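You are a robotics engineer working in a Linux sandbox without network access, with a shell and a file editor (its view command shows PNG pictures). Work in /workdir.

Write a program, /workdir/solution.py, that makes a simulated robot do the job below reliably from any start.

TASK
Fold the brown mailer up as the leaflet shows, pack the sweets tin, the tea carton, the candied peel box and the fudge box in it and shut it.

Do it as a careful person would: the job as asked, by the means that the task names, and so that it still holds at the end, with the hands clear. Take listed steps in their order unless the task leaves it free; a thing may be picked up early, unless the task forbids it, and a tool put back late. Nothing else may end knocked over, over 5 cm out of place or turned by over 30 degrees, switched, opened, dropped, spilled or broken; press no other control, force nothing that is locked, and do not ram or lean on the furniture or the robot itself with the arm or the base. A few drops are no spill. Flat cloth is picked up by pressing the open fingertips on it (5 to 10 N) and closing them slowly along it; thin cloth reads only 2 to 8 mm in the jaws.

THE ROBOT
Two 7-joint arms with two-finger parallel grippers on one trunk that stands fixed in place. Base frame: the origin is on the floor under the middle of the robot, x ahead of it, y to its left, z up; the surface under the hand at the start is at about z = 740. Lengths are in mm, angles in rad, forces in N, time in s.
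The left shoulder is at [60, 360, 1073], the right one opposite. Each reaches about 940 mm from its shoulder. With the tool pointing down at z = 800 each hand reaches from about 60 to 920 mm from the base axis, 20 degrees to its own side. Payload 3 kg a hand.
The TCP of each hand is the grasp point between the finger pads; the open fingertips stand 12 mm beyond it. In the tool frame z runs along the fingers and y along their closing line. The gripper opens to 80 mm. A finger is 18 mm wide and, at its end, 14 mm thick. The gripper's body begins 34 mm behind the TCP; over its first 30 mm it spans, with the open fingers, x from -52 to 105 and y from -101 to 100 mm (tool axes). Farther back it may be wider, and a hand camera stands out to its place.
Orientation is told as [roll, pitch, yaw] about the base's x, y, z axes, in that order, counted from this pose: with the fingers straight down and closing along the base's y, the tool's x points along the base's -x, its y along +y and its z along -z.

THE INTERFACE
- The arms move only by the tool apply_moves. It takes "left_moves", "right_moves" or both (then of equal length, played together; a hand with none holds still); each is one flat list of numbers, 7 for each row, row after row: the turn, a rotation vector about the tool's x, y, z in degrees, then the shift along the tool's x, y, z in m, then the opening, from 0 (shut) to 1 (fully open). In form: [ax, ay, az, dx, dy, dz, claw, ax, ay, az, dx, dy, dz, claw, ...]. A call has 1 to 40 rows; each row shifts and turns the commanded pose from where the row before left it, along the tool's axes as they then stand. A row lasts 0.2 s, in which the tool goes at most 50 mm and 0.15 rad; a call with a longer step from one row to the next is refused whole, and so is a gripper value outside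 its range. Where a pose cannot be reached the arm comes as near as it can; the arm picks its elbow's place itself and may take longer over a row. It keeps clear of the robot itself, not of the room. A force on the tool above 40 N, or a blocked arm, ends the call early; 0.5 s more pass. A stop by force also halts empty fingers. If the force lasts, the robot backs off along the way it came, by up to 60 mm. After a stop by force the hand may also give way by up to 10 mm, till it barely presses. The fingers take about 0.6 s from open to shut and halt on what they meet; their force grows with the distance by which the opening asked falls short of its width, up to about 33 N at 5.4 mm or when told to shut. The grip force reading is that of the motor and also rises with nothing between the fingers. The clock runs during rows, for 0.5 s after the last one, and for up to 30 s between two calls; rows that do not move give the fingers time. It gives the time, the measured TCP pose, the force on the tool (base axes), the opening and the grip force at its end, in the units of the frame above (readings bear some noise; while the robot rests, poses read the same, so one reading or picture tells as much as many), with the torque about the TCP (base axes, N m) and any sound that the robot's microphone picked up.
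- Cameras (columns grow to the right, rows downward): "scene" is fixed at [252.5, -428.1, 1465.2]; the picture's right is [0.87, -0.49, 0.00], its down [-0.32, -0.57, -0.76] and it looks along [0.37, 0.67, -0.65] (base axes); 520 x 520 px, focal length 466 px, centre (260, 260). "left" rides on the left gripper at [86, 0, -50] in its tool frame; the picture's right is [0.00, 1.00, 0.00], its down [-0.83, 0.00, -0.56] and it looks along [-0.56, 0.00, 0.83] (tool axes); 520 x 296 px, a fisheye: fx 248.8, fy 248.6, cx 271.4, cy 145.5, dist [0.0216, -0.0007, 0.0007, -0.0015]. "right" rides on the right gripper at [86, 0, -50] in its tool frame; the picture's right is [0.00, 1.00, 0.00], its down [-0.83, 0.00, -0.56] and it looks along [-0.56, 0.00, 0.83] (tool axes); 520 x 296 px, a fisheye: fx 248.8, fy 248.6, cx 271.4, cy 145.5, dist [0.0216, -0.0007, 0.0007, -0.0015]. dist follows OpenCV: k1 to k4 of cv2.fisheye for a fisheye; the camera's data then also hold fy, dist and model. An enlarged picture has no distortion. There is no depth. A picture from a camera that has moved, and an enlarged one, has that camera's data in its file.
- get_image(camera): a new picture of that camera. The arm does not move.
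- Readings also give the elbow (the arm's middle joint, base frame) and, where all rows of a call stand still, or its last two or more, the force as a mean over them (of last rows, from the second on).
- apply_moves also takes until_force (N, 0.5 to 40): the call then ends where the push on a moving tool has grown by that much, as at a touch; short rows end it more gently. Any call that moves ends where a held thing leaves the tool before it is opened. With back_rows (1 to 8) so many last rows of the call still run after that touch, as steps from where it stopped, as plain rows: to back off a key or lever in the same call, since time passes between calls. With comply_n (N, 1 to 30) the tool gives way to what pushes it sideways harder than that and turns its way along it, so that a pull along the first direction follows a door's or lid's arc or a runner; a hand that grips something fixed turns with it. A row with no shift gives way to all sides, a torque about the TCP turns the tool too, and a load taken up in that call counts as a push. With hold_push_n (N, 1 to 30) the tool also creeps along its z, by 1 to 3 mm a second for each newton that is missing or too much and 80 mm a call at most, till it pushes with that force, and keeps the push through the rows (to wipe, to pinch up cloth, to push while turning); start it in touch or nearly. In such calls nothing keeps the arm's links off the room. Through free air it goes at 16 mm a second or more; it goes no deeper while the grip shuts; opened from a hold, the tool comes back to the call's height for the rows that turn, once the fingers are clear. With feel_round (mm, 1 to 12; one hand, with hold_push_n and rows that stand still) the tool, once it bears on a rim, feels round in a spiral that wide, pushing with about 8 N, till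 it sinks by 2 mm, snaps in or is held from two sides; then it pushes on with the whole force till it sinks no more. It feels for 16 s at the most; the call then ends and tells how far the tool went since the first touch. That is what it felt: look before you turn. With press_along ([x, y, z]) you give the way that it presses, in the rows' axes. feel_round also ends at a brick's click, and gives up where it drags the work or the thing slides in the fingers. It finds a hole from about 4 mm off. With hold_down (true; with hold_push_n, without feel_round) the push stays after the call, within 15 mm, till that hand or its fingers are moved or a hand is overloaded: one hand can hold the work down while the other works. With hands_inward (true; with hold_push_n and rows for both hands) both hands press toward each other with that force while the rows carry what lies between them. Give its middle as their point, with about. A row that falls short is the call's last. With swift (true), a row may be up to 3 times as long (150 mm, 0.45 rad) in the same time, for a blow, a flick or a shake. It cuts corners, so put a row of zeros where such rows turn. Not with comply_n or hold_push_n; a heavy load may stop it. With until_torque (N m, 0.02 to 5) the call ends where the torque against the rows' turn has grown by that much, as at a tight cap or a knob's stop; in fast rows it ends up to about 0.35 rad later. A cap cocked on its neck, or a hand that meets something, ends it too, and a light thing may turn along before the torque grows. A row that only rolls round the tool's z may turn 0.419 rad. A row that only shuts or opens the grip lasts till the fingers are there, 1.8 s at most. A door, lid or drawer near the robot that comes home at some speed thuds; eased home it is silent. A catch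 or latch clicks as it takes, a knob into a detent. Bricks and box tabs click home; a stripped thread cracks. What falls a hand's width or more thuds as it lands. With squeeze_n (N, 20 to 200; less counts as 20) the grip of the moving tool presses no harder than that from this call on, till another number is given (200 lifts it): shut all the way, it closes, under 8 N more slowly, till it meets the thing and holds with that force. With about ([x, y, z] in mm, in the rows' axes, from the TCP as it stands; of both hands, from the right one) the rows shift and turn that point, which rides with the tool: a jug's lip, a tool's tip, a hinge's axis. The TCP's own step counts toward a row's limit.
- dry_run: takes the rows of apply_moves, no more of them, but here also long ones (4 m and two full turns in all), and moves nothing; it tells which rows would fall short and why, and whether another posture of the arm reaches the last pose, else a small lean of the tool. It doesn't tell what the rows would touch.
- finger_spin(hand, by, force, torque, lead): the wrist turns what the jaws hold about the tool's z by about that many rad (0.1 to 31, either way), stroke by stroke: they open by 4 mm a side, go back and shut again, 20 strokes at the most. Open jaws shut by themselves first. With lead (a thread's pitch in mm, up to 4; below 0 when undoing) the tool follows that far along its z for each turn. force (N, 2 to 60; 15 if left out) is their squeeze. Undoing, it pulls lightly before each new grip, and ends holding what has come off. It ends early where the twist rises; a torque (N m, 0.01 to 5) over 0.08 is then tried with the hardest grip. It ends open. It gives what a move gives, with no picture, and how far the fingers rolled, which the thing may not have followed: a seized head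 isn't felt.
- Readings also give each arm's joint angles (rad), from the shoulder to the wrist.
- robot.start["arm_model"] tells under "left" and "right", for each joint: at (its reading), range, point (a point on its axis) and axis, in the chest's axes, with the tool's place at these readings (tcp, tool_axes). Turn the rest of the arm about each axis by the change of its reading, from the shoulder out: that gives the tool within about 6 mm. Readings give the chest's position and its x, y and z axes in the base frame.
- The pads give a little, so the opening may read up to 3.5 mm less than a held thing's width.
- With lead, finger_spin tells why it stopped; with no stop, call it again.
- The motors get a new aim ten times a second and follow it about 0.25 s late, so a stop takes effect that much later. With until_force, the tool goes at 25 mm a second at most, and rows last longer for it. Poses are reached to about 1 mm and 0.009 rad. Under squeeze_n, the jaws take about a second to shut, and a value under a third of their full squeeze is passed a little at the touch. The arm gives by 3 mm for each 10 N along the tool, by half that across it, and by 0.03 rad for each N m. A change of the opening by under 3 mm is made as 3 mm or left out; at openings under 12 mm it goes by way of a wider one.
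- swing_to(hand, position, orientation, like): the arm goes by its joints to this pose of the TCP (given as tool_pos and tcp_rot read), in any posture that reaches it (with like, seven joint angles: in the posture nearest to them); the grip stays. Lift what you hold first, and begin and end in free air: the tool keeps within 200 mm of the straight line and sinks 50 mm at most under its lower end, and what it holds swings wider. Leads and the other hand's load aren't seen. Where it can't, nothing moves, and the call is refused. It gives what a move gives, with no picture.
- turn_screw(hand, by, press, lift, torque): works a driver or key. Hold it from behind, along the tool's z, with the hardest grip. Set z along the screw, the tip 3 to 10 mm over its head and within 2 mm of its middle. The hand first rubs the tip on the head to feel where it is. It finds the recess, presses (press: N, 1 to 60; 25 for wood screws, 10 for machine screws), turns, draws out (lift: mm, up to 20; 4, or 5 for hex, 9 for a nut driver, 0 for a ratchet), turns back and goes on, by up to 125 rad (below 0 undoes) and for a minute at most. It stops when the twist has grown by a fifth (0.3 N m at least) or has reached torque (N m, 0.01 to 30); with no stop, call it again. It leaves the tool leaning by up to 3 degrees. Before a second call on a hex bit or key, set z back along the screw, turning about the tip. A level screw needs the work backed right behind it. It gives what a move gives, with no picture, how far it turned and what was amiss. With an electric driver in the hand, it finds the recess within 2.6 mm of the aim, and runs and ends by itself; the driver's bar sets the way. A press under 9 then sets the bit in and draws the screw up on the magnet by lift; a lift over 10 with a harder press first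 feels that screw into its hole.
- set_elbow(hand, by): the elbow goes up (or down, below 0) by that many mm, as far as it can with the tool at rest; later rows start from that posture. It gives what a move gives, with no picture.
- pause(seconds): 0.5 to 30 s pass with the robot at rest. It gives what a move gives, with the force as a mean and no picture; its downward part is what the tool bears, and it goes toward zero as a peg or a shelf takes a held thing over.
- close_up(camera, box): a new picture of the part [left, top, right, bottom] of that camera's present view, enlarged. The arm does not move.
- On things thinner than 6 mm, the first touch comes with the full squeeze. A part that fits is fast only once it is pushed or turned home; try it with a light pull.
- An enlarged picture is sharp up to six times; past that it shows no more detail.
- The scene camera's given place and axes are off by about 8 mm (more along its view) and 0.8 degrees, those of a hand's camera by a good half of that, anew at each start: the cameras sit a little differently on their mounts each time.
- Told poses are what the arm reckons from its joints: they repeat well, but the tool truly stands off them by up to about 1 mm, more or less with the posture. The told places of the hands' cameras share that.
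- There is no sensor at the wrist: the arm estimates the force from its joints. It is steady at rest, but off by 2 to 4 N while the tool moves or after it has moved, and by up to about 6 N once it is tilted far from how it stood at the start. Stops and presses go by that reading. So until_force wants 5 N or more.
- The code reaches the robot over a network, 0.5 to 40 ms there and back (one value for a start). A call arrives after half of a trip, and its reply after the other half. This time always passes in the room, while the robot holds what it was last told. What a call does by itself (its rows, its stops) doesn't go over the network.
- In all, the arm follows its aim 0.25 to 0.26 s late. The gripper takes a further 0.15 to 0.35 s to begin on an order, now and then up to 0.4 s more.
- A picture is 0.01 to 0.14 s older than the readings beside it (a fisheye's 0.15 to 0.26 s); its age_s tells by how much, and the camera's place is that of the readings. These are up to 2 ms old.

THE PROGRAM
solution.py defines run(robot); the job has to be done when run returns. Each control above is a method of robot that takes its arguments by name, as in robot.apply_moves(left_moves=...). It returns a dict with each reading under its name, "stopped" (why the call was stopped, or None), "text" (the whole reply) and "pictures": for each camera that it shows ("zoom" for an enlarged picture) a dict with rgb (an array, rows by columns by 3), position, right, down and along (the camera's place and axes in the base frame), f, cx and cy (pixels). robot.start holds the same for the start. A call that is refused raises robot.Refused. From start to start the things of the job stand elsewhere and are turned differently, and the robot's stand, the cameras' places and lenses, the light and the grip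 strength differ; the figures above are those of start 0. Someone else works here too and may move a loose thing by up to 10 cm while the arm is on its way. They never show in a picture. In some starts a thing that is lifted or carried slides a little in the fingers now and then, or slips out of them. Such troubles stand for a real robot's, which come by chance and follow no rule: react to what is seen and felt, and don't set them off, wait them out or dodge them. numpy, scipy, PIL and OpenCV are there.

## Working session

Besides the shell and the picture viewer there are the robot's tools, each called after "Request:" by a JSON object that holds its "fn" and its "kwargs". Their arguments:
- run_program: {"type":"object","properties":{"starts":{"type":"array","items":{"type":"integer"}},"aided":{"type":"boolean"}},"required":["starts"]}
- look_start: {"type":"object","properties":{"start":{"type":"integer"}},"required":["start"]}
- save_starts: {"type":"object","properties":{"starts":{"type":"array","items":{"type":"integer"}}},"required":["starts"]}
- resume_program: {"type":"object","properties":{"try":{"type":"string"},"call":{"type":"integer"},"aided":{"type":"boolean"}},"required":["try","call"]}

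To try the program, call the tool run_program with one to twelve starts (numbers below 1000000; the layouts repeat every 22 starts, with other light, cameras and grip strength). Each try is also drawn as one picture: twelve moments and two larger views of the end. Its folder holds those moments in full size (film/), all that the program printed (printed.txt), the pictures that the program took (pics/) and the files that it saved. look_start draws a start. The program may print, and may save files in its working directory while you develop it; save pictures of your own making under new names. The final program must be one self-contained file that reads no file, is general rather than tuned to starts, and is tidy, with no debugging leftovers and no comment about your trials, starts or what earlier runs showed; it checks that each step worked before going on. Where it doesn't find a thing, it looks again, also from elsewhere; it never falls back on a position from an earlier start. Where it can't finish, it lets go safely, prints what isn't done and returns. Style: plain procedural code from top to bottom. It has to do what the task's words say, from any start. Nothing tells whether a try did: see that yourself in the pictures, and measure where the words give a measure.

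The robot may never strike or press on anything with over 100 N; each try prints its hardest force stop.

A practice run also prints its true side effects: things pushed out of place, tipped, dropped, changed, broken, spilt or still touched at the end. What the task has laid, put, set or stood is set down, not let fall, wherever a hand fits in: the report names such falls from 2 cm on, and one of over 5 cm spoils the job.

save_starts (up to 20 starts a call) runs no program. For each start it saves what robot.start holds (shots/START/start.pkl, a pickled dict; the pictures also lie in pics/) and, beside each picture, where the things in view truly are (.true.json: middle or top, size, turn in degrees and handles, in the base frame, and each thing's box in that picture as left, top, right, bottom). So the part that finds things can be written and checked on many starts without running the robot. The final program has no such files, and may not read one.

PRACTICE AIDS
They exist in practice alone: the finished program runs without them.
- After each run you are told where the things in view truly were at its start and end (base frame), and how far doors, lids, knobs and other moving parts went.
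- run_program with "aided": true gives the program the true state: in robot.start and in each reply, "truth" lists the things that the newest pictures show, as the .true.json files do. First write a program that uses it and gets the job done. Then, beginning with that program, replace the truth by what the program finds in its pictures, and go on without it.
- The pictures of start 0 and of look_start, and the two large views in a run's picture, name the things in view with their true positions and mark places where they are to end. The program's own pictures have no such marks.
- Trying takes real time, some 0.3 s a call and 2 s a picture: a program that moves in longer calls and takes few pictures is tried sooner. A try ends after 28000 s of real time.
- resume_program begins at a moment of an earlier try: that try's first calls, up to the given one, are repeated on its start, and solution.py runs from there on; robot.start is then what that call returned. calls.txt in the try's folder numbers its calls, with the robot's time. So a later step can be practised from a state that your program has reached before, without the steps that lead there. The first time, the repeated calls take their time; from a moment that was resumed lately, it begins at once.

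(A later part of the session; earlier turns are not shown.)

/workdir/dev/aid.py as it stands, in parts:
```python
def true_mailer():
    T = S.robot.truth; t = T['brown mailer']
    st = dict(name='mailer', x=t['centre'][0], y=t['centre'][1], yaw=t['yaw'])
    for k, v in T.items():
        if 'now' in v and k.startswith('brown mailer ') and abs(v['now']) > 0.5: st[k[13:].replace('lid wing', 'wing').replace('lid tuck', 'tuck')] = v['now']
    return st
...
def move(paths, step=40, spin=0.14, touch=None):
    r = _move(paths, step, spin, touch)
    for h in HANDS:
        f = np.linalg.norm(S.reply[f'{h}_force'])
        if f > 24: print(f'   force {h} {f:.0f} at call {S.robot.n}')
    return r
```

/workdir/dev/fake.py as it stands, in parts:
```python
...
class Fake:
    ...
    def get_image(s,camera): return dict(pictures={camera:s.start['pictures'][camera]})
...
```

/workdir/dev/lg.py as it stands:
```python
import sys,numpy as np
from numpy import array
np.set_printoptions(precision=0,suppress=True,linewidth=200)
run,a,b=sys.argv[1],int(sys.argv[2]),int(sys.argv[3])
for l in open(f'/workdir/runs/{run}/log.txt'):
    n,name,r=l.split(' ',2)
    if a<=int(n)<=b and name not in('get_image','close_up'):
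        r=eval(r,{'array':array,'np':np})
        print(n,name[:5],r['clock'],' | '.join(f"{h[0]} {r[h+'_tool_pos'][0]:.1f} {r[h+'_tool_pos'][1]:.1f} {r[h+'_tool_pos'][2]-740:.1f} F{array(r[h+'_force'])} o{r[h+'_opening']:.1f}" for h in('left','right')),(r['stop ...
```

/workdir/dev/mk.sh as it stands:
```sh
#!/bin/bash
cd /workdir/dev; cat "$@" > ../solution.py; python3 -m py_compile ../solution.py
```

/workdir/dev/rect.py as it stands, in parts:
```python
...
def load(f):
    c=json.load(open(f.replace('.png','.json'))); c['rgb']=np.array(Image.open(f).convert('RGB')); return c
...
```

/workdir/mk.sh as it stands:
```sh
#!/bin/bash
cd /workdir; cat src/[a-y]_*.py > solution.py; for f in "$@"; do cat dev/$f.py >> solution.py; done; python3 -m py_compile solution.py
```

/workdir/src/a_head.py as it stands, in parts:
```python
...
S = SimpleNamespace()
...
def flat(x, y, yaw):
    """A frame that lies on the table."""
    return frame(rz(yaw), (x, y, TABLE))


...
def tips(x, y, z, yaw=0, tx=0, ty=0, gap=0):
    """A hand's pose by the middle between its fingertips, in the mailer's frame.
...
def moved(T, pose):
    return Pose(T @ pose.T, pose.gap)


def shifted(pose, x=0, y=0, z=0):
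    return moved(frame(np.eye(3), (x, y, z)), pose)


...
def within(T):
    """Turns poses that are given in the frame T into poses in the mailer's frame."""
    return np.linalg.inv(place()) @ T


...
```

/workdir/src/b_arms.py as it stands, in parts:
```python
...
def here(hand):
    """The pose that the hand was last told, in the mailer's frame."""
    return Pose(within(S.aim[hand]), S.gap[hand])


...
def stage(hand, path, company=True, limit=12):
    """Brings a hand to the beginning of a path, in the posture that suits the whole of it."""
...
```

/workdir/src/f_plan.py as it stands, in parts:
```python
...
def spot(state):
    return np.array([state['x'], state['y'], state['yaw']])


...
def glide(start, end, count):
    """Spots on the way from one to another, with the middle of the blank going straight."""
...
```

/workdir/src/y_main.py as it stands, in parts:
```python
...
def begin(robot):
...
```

View /workdir/runs/073_start13/film.png

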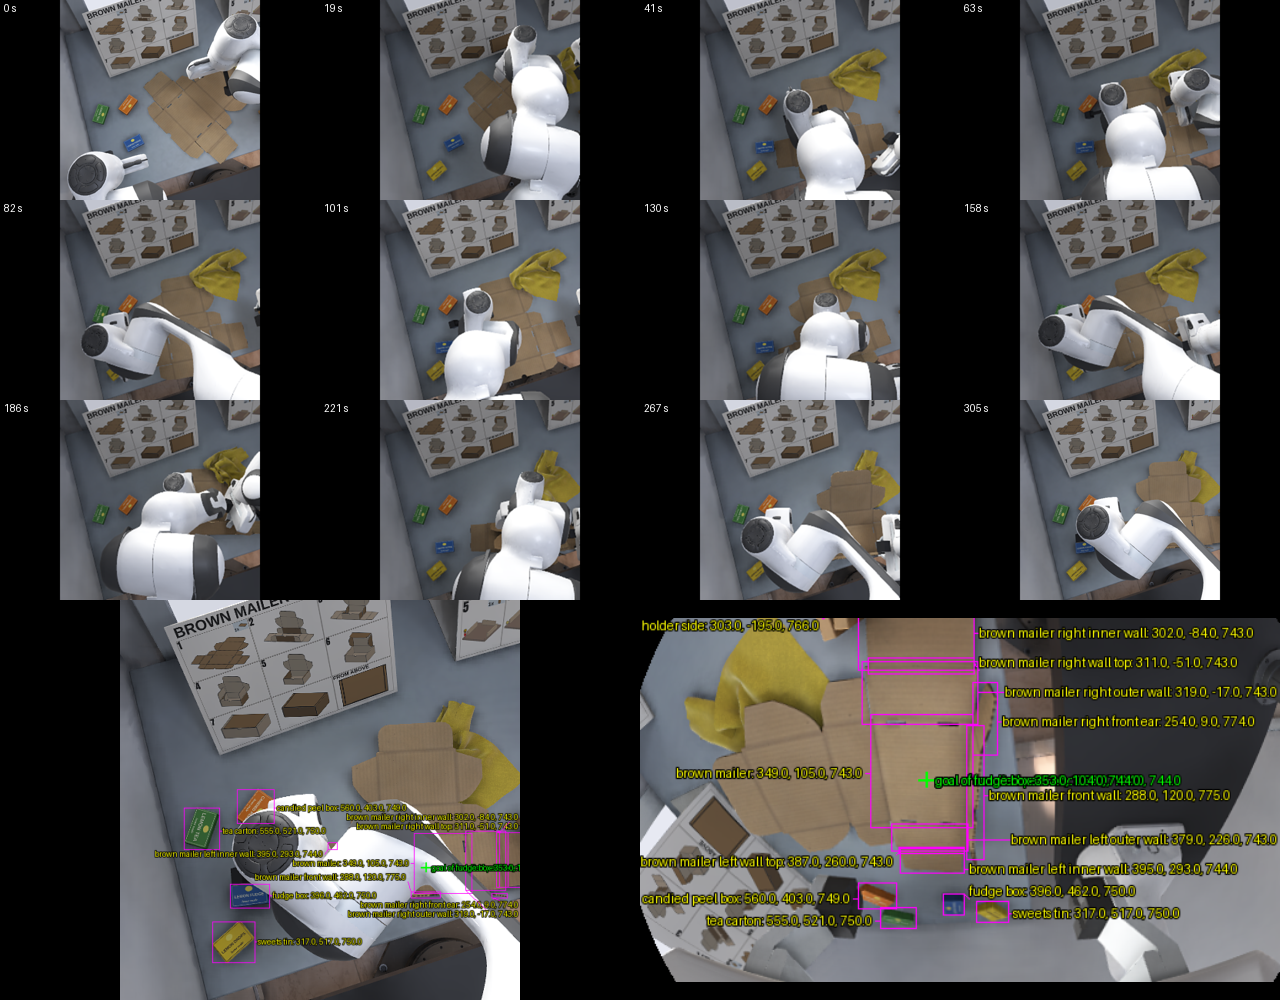

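```bash
cd /workdir; for f in e1 e2 e3; do echo "== $f"; cat dev/$f.py; done; ls runs | head -20; head -c 1500 runs/00[1-4]*/printed.txt
```

```text
== e1
def run(robot):
    init(robot)
    m = truth('brown mailer'); print(m)
    B = T_of(rz(m['yaw']), [m['centre'][0], m['centre'][1], 740])
    t=time.time()
    r = move(right=T_of(rz(20)@ry(-10)@R0, [500, 100, 1000]))
    print(time.time()-t, r.keys(), r['text']); print(r['pictures'].keys(), type(r['pictures'])); print(angles())
    show()
    # camera straight down over the blank
    for i,(x,y) in enumerate([(0,0),(150,0),(-150,0),(0,200),(110,200),(110,90),(110,-90)]):
        R = rz(m['yaw']+90)@ry(34.2)@R0
        pc = (B@[x,y,260,1])[:3]
        t=time.time()
        r = move(right=T_of(R, pc - R@[86,0,-50]))
        t1=time.time()
        z = robot.close_up(camera='right', box=[271-130,146-130,271+130,146+130])
        print(t1-t, time.time()-t1, z['pictures']['zoom']['along'], z['pictures']['zoom']['f'], angles(z))
        show()
== e2
def run(robot):
    init(robot)
    sc = robot.start['pictures']['scene']
    move(right=T_of(R0,[300,-450,1000]))
    a=np.array(sc['along']); d=np.array(sc['down']); rr=np.array(sc['right'])
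    p=np.array(sc['position'])+560*a
    print(p)
    for k,(x,o) in enumerate([(-a,40),(-rr,0),(a,0)]):
        R=np.stack([x,np.cross(d,x),d],1)
        move(left=[T_of(R,p)]*4, claw=o); show()
        for w,dz in ((110,-50),(44,-10)):
            u,v=proj(sc,p+R[:,2]*dz)
            z=robot.close_up(camera='scene', box=[int(u-w),int(v-w),int(u+w),int(v+w)])['pictures']['zoom']
            import cv2
            im=z['rgb'].copy(); T=meas('left')
            s=20 if w>50 else 10
            for i in range(-120,121,s):
                for j in range(-180 if w>50 else -60,41,s):
                    q=(T@([0,i,j,1] if k!=1 else [i,0,j,1]))[:3]; uu,vv=proj(z,q)
                    cv2.circle(im,(int(uu),int(vv)),3 if i==0 and j==0 else 1,(255,0,0),-1)
            G.ims.append(im)
    G.ims=G.ims[0::2]+G.ims[1::2]
    sheet()
== e3
def run(robot):
    init(robot); G.sc=robot.start['pictures']['scene']
    setB(563,153,-95)
    L=lambda z: mp(-35,30,z,0,-28,0)
    X=65
    P=lambda y,z: mp(X,y-14,z,90)
    move(left=L(150),right=P(-140,150),claw=dict(left=80,right=0))
    move(left=L(20),right=P(-127,12)); st('above')
    robot.get_image(camera='right')
    move(left=L(-1),right=P(-127,0.5),step=1.5); st('hold')
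    move(right=[P(-118,0.5)],step=2); st('push')
    for a in (5,10,20,30,45):
        move(right=[P(-59-(58-a*0.1)*np.cos(np.radians(a)),0.5+60*np.sin(np.radians(a)))],step=2); st(f'a{a}')
        if a==20: snap(30,-100)
    def at(a,z=30):
        a=np.radians(a); return P(-59-(z-1.5)/np.tan(a)-1.5/np.sin(a),z)
    move(right=at(50),step=4); st('under')
    for a in (60,75,90):
        move(right=at(a),step=4); st(f'{a}')
        if a==90: snap(30,-100)
        move(right=P(-130,30),step=8); st('released')
        if angles()['front wall']<28: break
    snap(30,-100)
    G.r=robot.pause(seconds=5); st('wait')
    G.r=robot.pause(seconds=25); st('wait')
    sheet()
002_start0
003_start1
004_start2
005_start2
006_start2
007_start2
008_start2
009_start2
010_start2
011_start2
012_start2
013_start2
014_start2
015_start2
016_start2
017_start2
018_start2
019_start2
020_start2
021_start2
==> runs/002_start0/printed.txt <==
{'stopped': None, 'text': 'clock: 0.0\nleft_tool_pos: [339.5, 445.7, 1069.0]\nleft_tcp_rot: [0.002, 0.0, 0.0]\nleft_force: [0.0, 0.0, 0.0]\nleft_ft_torque: [0.0, 0.0, 0.0]\nleft_opening: 80.0\nleft_gripper_force: 0.0\nleft_joint angles: [-0.204, -0.852, -0.084, 2.803, -0.07, 1.189, -0.234]\nleft_elbow: [-121.1, 330.0, 1343.0]\nright_tool_pos: [406.2, 59.5, 1051.9]\nright_tcp_rot: [0.0, 0.0, -0.002]\nright_force: [0.0, 0.0, 0.0]\nright_ft_torque: [0.0, 0.0, 0.0]\nright_opening: 80.0\nright_gripper_force: 0.1\nright_joint angles: [0.792, 0.009, 0.089, 2.11, 0.0, 1.025, 0.881]\nright_elbow: [114.0, -294.0, 1388.1]\nchest position: [-0.2, -0.0, 1073.0]\nchest axes: [[1.0, 0.0, 0.0], [0.0, 1.0, 0.0], [0.0, 0.0, 1.0]]', 'clock': 0.0, 'left_tool_pos': [339.5, 445.7, 1069.0], 'left_tcp_rot': [0.002, 0.0, 0.0], 'left_force': [0.0, 0.0, 0.0], 'left_ft_torque': [0.0, 0.0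, 0.0], 'left_opening': 80.0, 'left_gripper_force': 0.0, 'left_joint angles': [-0.204, -0.852, -0.084, 2.803, -0.07, 1.189, -0.234], 'left_elbow': [-121.1, 330.0, 1343.0], 'right_tool_pos': [406.2, 59.5, 1051.9], 'right_tcp_rot': [0.0, 0.0, -0.002], 'right_force': [0.0, 0.0, 0.0], 'right_ft_torque': [0.0, 0.0, 0.0], 'right_opening': 80.0, 'right_gripper_force': 0.1, 'right_joint angles': [0.792, 0.009, 0.089, 2.11, 0.0, 1.025, 0.881], 'right_elbow': [114.0, -294.0, 1388.1], 'chest position': [-0.2, -0.0, 1073.0], 'chest axes': [[1.0, 0.0, 0.0], [0.0, 1.0, 0.0], [0.0, 0.0, 1.0]], 'truth': [{'name': 'brown mailer', 'centre
==> runs/003_start1/printed.txt <==

==> runs/004_start2/printed.txt <==
{'name': 'brown mailer', 'centre': [563.0, 153.0, 741.0], 'size': [186.0, 118.0, 3.0], 'yaw': -95.0, 'tilt': 0, 'foot_top_z': [740.0, 743.0]}
2.034682512283325 dict_keys(['stopped', 'text', 'clock', 'left_tool_pos', 'left_tcp_rot', 'left_force', 'left_ft_torque', 'left_opening', 'left_gripper_force', 'left_joint angles', 'left_elbow', 'right_tool_pos', 'right_tcp_rot', 'right_force', 'right_ft_torque', 'right_opening', 'right_gripper_force', 'right_joint angles', 'right_elbow', "right joints allow a turn about the tool's z of", 'chest position', 'chest axes', 'truth', 'pictures']) clock: 1.3
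left_tool_pos: [464.9, 486.6, 1045.2]
left_tcp_rot: [0.0, -0.002, 0.0]
left_force: [0.1, 0.6, -0.5]
left_ft_torque: [0.05, 0.14, 0.04]
left_opening: 80.0
left_gripper_force: 0.0
left_joint angles: [-0.335, -0.344, 0.03, 2.508, 0.012, 0.974, -0.312]
left_elbow: [34.1, 348.1, 1398.0]
right_tool_pos: [500.3, 99.8, 1000.1]
right_tcp_rot: [0.001, -0.18, 0.346]
right_force: [0.9, -1.7, -1.2]
right_ft_torque: [0.25, -0.2, -0.09]
right_opening: 80.0
right_gripper_force: 0.0
right_joint angles: [0.661, 0.265, 0.169, 1.957, -0.18, 0.771, 0.595]
right_elbow: [179.1, -250.1, 1357.0]
right joints allow a turn about the tool's z of: [1.571, -4.712]
chest position: [0.0, -0.2, 1073.0]
chest axes: [[1.0, 0.0, -0.0001], [0.0, 1.0, 0.0], [0.0001, 0.0, 1.0]]
dict_keys([]) <class 'dict'>
{'right front ear': -0.0, 'front wall': 0.0, 'right outer wall': -0.0, 'right wall top': 0.0, 'right inner wall': 0.0, 'ri
```

```bash
cd /workdir; cat > dev/m3.py <<'E'
def main(robot):
    begin(robot); S.mailer = true_mailer(); h='right'
    def tr():
        robot.get_image(camera=h); return spot(true_mailer())
    P=lambda z,gap=80: tips(0,40,z,90,gap=gap)
    stage('left',[tips(-250,-50,300,-90,gap=80)])
    for z,d,gap in ((0,(60,0,0),80),(0,(0,0,25),80),(1.5,(-60,0,-25),80),(-3,(60,30,25),80),(0,(-60,-30,-25),0)):
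        stage(h,[P(60,gap),P(0,gap)]); move({h:[P(6,gap)]},25); move({h:[P(z,gap)]},3); f0=S.reply[h+'_force']
        a=spot(S.mailer); b=a+d
        move({h:[moved(within(flat(*w)),P(z,gap)) for w in glide(a,b,6)]},12,0.08); f1=S.reply[h+'_force']
        move({h:[shifted(here(h),z=120)]},30); c=tr(); print(z,d,'got',c-a,np.array(f0),np.array(f1)); S.mailer=true_mailer()
E
./mk.sh tail0 aid m3
```

```text
(no output)
```

Request:
{"fn": "run_program", "kwargs": {"starts": [2], "aided": true}}

```text
start 2: the program ran to its end; ended at 9 s after 5 calls; force stops 1, the hardest at 40 N; side effects: gift box back is still touched; picture: runs/074_start2/film.png
truly, at the start (base frame, mm): brown mailer middle [563.0, 153.0, 741.0], turned -95.0 degrees; sweets tin middle [544.0, 437.0, 750.0], turned -1.0 degrees; brown mailer inside top [567.0, 153.0, 743.0], turned -95.0 degrees; tea carton middle [644.0, 496.0, 750.0], turned 43.0 degrees; candied peel box middle [753.0, 469.0, 749.0], turned 83.0 degrees; fudge box middle [745.0, 365.0, 750.0], turned 179.0 degrees; brown mailer right wall top middle [549.0, -6.0, 741.0], turned to 0.0 degrees (shut 90.0, open 0.0); brown mailer right outer wall middle [552.0, 29.0, 741.0], turned to -0.0 degrees (shut 90.0, open 0.0); brown mailer right inner wall middle [546.0, -40.0, 741.0], turned to 0.0 degrees (shut 90.0, open 0.0); brown mailer right back ear middle [642.0, 30.0, 741.0], turned to 0.0 degrees (shut 90.0, open 0.0); brown mailer left inner wall middle [581.0, 347.0, 741.0], turned to 0.0 degrees (shut 90.0, open 0.0); brown mailer right front ear middle [464.0, 46.0, 741.0], turned to -0.0 degrees (shut 90.0, open 0.0); holder side middle [567.0, -185.0, 766.0], turned -90.0 degrees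; brown mailer left wall top middle [578.0, 313.0, 741.0], turned to 0.0 degrees (shut 90.0, open 0.0); brown mailer left front ear middle [485.0, 277.0, 741.0], turned to -0.0 degrees (shut 90.0, open 0.0); brown mailer right lid wing middle [733.0, 32.0, 741.0], turned to 0.0 degrees (shut 90.0, open 0.0)
truly, at the end (base frame, mm): brown mailer middle [580.0, 154.0, 741.0], turned -95.0 degrees; sweets tin middle [544.0, 437.0, 750.0], turned -1.0 degrees; brown mailer inside top [584.0, 154.0, 743.0], turned -95.0 degrees; tea carton middle [644.0, 496.0, 750.0], turned 43.0 degrees; candied peel box middle [753.0, 469.0, 749.0], turned 83.0 degrees; fudge box middle [745.0, 365.0, 750.0], turned 179.0 degrees; brown mailer back wall middle [670.0, 147.0, 741.0], turned to -0.0 degrees (shut 90.0, open 0.0); brown mailer lid middle [758.0, 139.0, 742.0], turned to 0.0 degrees (shut 90.0, open 0.0); brown mailer left back ear middle [679.0, 262.0, 742.0], turned to 0.1 degrees (shut 90.0, open 0.0); brown mailer right back ear middle [658.0, 31.0, 742.0], turned to 0.1 degrees (shut 90.0, open 0.0); brown mailer left outer wall middle [590.0, 279.0, 742.0], turned to 0.0 degrees (shut 90.0, open 0.0); brown mailer right outer wall middle [569.0, 30.0, 742.0], turned to 0.0 degrees (shut 90.0, open 0.0); brown mailer front wall middle [490.0, 162.0, 742.0], turned to 0.1 degrees (shut 90.0, open 0.0); brown mailer left lid wing middle [768.0, 244.0, 742.0], turned to 0.1 degrees (shut 90.0, open 0.0); brown mailer right lid wing middle [750.0, 34.0, 742.0], turned to 0.2 degrees (shut 90.0, open 0.0); brown mailer left wall top middle [593.0, 314.0, 742.0], turned to 0.0 degrees (shut 90.0, open 0.0)
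truly, parts that move: brown mailer right wall top turns from 90 (shut) to 0 (open) degrees: 0 at the start, 0 to 0 on the way, -0 at the end; brown mailer right outer wall turns from 90 (shut) to 0 (open) degrees: -0 at the start, -0 to -0 on the way, 0 at the end; brown mailer right inner wall turns from 90 (shut) to 0 (open) degrees: 0 at the start, 0 to 0 on the way, 0 at the end; brown mailer right back ear turns from 90 (shut) to 0 (open) degrees: 0 at the start, 0 to 0.1 on the way, 0.1 at the end; brown mailer left inner wall turns from 90 (shut) to 0 (open) degrees: 0 at the start, 0 to 0 on the way, 0 at the end; brown mailer right front ear turns from 90 (shut) to 0 (open) degrees: -0 at the start, -0 to -0 on the way, 0 at the end; brown mailer left wall top turns from 90 (shut) to 0 (open) degrees: 0 at the start, 0 to 0 on the way, 0 at the end; brown mailer left front ear turns from 90 (shut) to 0 (open) degrees: -0 at the start, -0 to -0 on the way, -0 at the end
   NOTE 5 apply_moves ['stopped in row 6 (right hand): the force on the tool passed its limit at 40 N (the readings are from after the stop); the commanded pose is now the me']
Traceback (most recent call last):
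  File "solution.py", line 1507, in run
    try: main(spy)
         ~~~~^^^^^
  File "solution.py", line 1539, in main
    move({h:[moved(within(flat(*w)),P(z,gap)) for w in glide(a,b,6)]},12,0.08); f1=S.reply[h+'_force']
    ~~~~^^^^^^^^^^^^^^^^^^^^^^^^^^^^^^^^^^^^^^^^^^^^^^^^^^^^^^^^^^^^^^^^^^^^^^
  File "solution.py", line 1525, in move
    r = _move(paths, step, spin, touch)
  File "solution.py", line 440, in move
    return halt(part)
  File "solution.py", line 462, in halt
    raise (Slip if 'left the tool' in why else Trouble)(why.split(';')[0])
<run_path>.Trouble: stopped in row 6 (right hand): the force on the tool passed its limit at 40 N (the readings are from after the stop)
Traceback (most recent call last):
  File "solution.py", line 1507, in run
    try: main(spy)
         ~~~~^^^^^
  File "solution.py", line 1539, in main
    move({h:[moved(within(flat(*w)),P(z,gap)) for w in glide(a,b,6)]},12,0.08); f1=S.reply[h+'_force']
    ~~~~^^^^^^^^^^^^^^^^^^^^^^^^^^^^^^^^^^^^^^^^^^^^^^^^^^^^^^^^^^^^^^^^^^^^^^
  File "solution.py", line 1525, in move
    r = _move(paths, step, spin, touch)
  File "solution.py", line 440, in move
    return halt(part)
  File "solution.py", line 462, in halt
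    raise (Slip if 'left the tool' in why else Trouble)(why.split(';')[0])
<run_path>.Trouble: stopped in row 6 (right hand): the force on the tool passed its limit at 40 N (the readings are from after the stop)

real 17 cpu 1 clock 9.1 began 01:15:10
```

View /workdir/runs/074_start2/film.png

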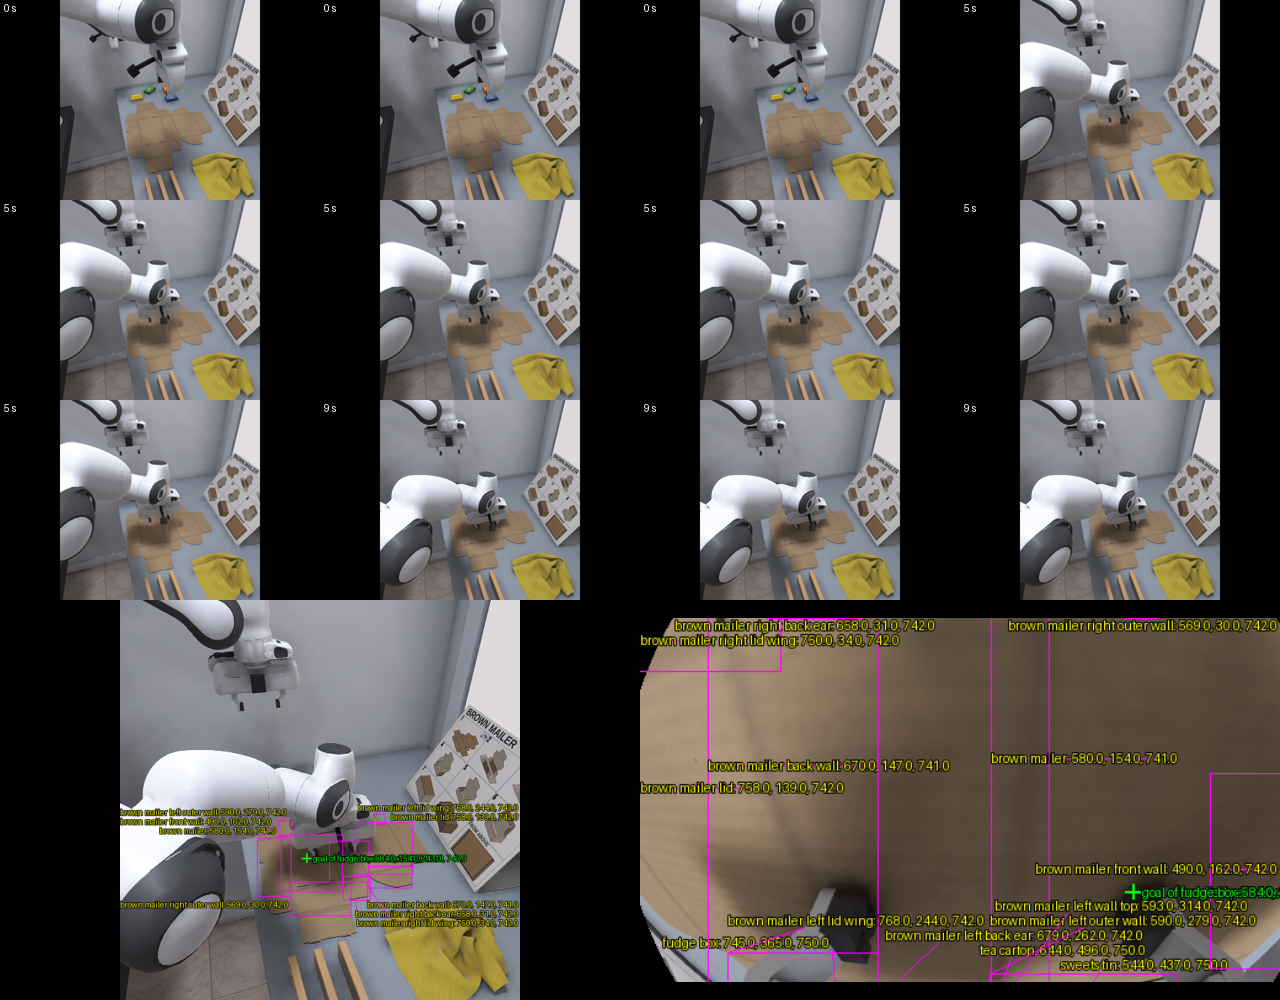

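```bash
cd /workdir; python3 dev/lg.py 074_start2 1 6; grep -rl "gift box" runs/*/ shots/*/pics/*.true.json 2>/dev/null | head -5; python3 - <<'E'
import json,glob
seen={}
for f in glob.glob('/workdir/shots/2/pics/*.true.json')+glob.glob('/workdir/shots/4/pics/*.true.json'):
    for t in json.load(open(f))['things']:
        if not t['name'].startswith('brown'): print(f[15:18],t['name'],t.get('centre'),t.get('size'))
E
```

```text
1 swing 2.9 l 534.7 406.6 311.9 F[0. 1. 1.] o80.0 | r 582.5 6.2 337.4 F[ 1. -0. -1.] o80.0  
2 swing 5.5 l 534.6 406.8 311.8 F[0. 1. 2.] o80.0 | r 603.4 149.2 71.5 F[-0. -2.  0.] o80.0  
3 apply 6.6 l 534.5 406.7 311.9 F[-0.  1.  2.] o80.0 | r 602.8 149.2 18.7 F[ 2. -1.  1.] o80.0  
4 apply 7.5 l 534.4 406.7 311.9 F[-0.  1.  2.] o80.0 | r 603.1 149.4 15.1 F[-0. -4.  6.] o80.0  
5 apply 9.1 l 535.0 406.3 312.2 F[-1.  2.  1.] o80.0 | r 642.3 150.5 15.3 F[-0. -1.  3.] o79.8 stopped in row 6 (right hand): 
2/p sweets tin [544.0, 437.0, 750.0] [70.0, 46.0, 20.0]
2/p tea carton [644.0, 496.0, 750.0] [76.0, 46.0, 20.0]
2/p candied peel box [753.0, 469.0, 749.0] [76.0, 44.0, 19.0]
2/p fudge box [745.0, 365.0, 750.0] [72.0, 44.0, 20.0]
2/p holder side [567.0, -185.0, 766.0] [150.0, 14.0, 52.0]
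2/p sweets tin [544.0, 437.0, 750.0] [70.0, 46.0, 20.0]
2/p tea carton [644.0, 496.0, 750.0] [76.0, 46.0, 20.0]
2/p candied peel box [753.0, 469.0, 749.0] [76.0, 44.0, 19.0]
2/p fudge box [745.0, 365.0, 750.0] [72.0, 44.0, 20.0]
2/p holder side [567.0, -185.0, 766.0] [150.0, 14.0, 52.0]
2/p sweets tin [544.0, 437.0, 750.0] [70.0, 46.0, 20.0]
2/p tea carton [644.0, 496.0, 750.0] [76.0, 46.0, 20.0]
2/p candied peel box [753.0, 469.0, 749.0] [76.0, 44.0, 19.0]
2/p fudge box [745.0, 365.0, 750.0] [72.0, 44.0, 20.0]
2/p holder side [567.0, -185.0, 766.0] [150.0, 14.0, 52.0]
4/p sweets tin [727.0, 327.0, 750.0] [70.0, 46.0, 20.0]
4/p tea carton [656.0, 502.0, 750.0] [76.0, 46.0, 20.0]
4/p candied peel box [506.0, 443.0, 749.0] [76.0, 44.0, 19.0]
4/p fudge box [786.0, 435.0, 750.0] [72.0, 44.0, 20.0]
4/p holder side [521.0, -185.0, 766.0] [150.0, 14.0, 52.0]
4/p holder side [567.0, -185.0, 766.0] [150.0, 14.0, 52.0]
4/p holder side [475.0, -185.0, 766.0] [150.0, 14.0, 52.0]
4/p sweets tin [727.0, 327.0, 750.0] [70.0, 46.0, 20.0]
4/p tea carton [656.0, 502.0, 750.0] [76.0, 46.0, 20.0]
4/p candied peel box [506.0, 443.0, 749.0] [76.0, 44.0, 19.0]
4/p fudge box [786.0, 435.0, 750.0] [72.0, 44.0, 20.0]
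4/p holder side [521.0, -185.0, 766.0] [150.0, 14.0, 52.0]
4/p holder side [567.0, -185.0, 766.0] [150.0, 14.0, 52.0]
4/p holder side [475.0, -185.0, 766.0] [150.0, 14.0, 52.0]
4/p sweets tin [727.0, 327.0, 750.0] [70.0, 46.0, 20.0]
4/p tea carton [656.0, 502.0, 750.0] [76.0, 46.0, 20.0]
4/p candied peel box [506.0, 443.0, 749.0] [76.0, 44.0, 19.0]
4/p fudge box [786.0, 435.0, 750.0] [72.0, 44.0, 20.0]
4/p holder side [521.0, -185.0, 766.0] [150.0, 14.0, 52.0]
4/p holder side [567.0, -185.0, 766.0] [150.0, 14.0, 52.0]
4/p holder side [475.0, -185.0, 766.0] [150.0, 14.0, 52.0]
```

```bash
cd /workdir; ls; ls src dev; wc -l src/*.py; cat mk.sh
```

```text
__pycache__
dev
mk.sh
pics
runs
shots
solution.py
src
start0
dev:
aid.py
arm.py
col.py
common.py
e1.py
e10.py
e11.py
e12.py
e13.py
e14.py
e15.py
e16.py
e17.py
e18.py
e2.py
e3.py
e4.py
e5.py
e6.py
e7.py
e8.py
e9.py
f1.py
f10.py
f11.py
f12.py
f2.py
f3.py
f4.py
f5.py
f6.py
f7.py
f8.py
f9.py
fake.py
g1.py
g2.py
g3.py
g4.py
geo.py
items.py
jl.py
k1.py
k2.py
kin.py
lay.py
lg.py
lib0.py
m1.py
m2.py
m3.py
mk.sh
ops.py
ops2.py
ops3.py
ops4.py
p1.py
p2.py
p3.py
rect.py
t0.py
tail0.py
top.py
top2.py
v1.py
v2.py
v3.py
v4.py
v5.py
v6.py
v7.py
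wall.py

src:
a_head.py
b_arms.py
c_see.py
d_room.py
e_strokes.py
f_plan.py
g_look.py
y_main.py
  246 src/a_head.py
  276 src/b_arms.py
  232 src/c_see.py
  113 src/d_room.py
  337 src/e_strokes.py
  232 src/f_plan.py
   18 src/g_look.py
   29 src/y_main.py
 1483 total
#!/bin/bash
cd /workdir; cat src/[a-y]_*.py > solution.py; for f in "$@"; do cat dev/$f.py >> solution.py; done; python3 -m py_compile solution.py
```

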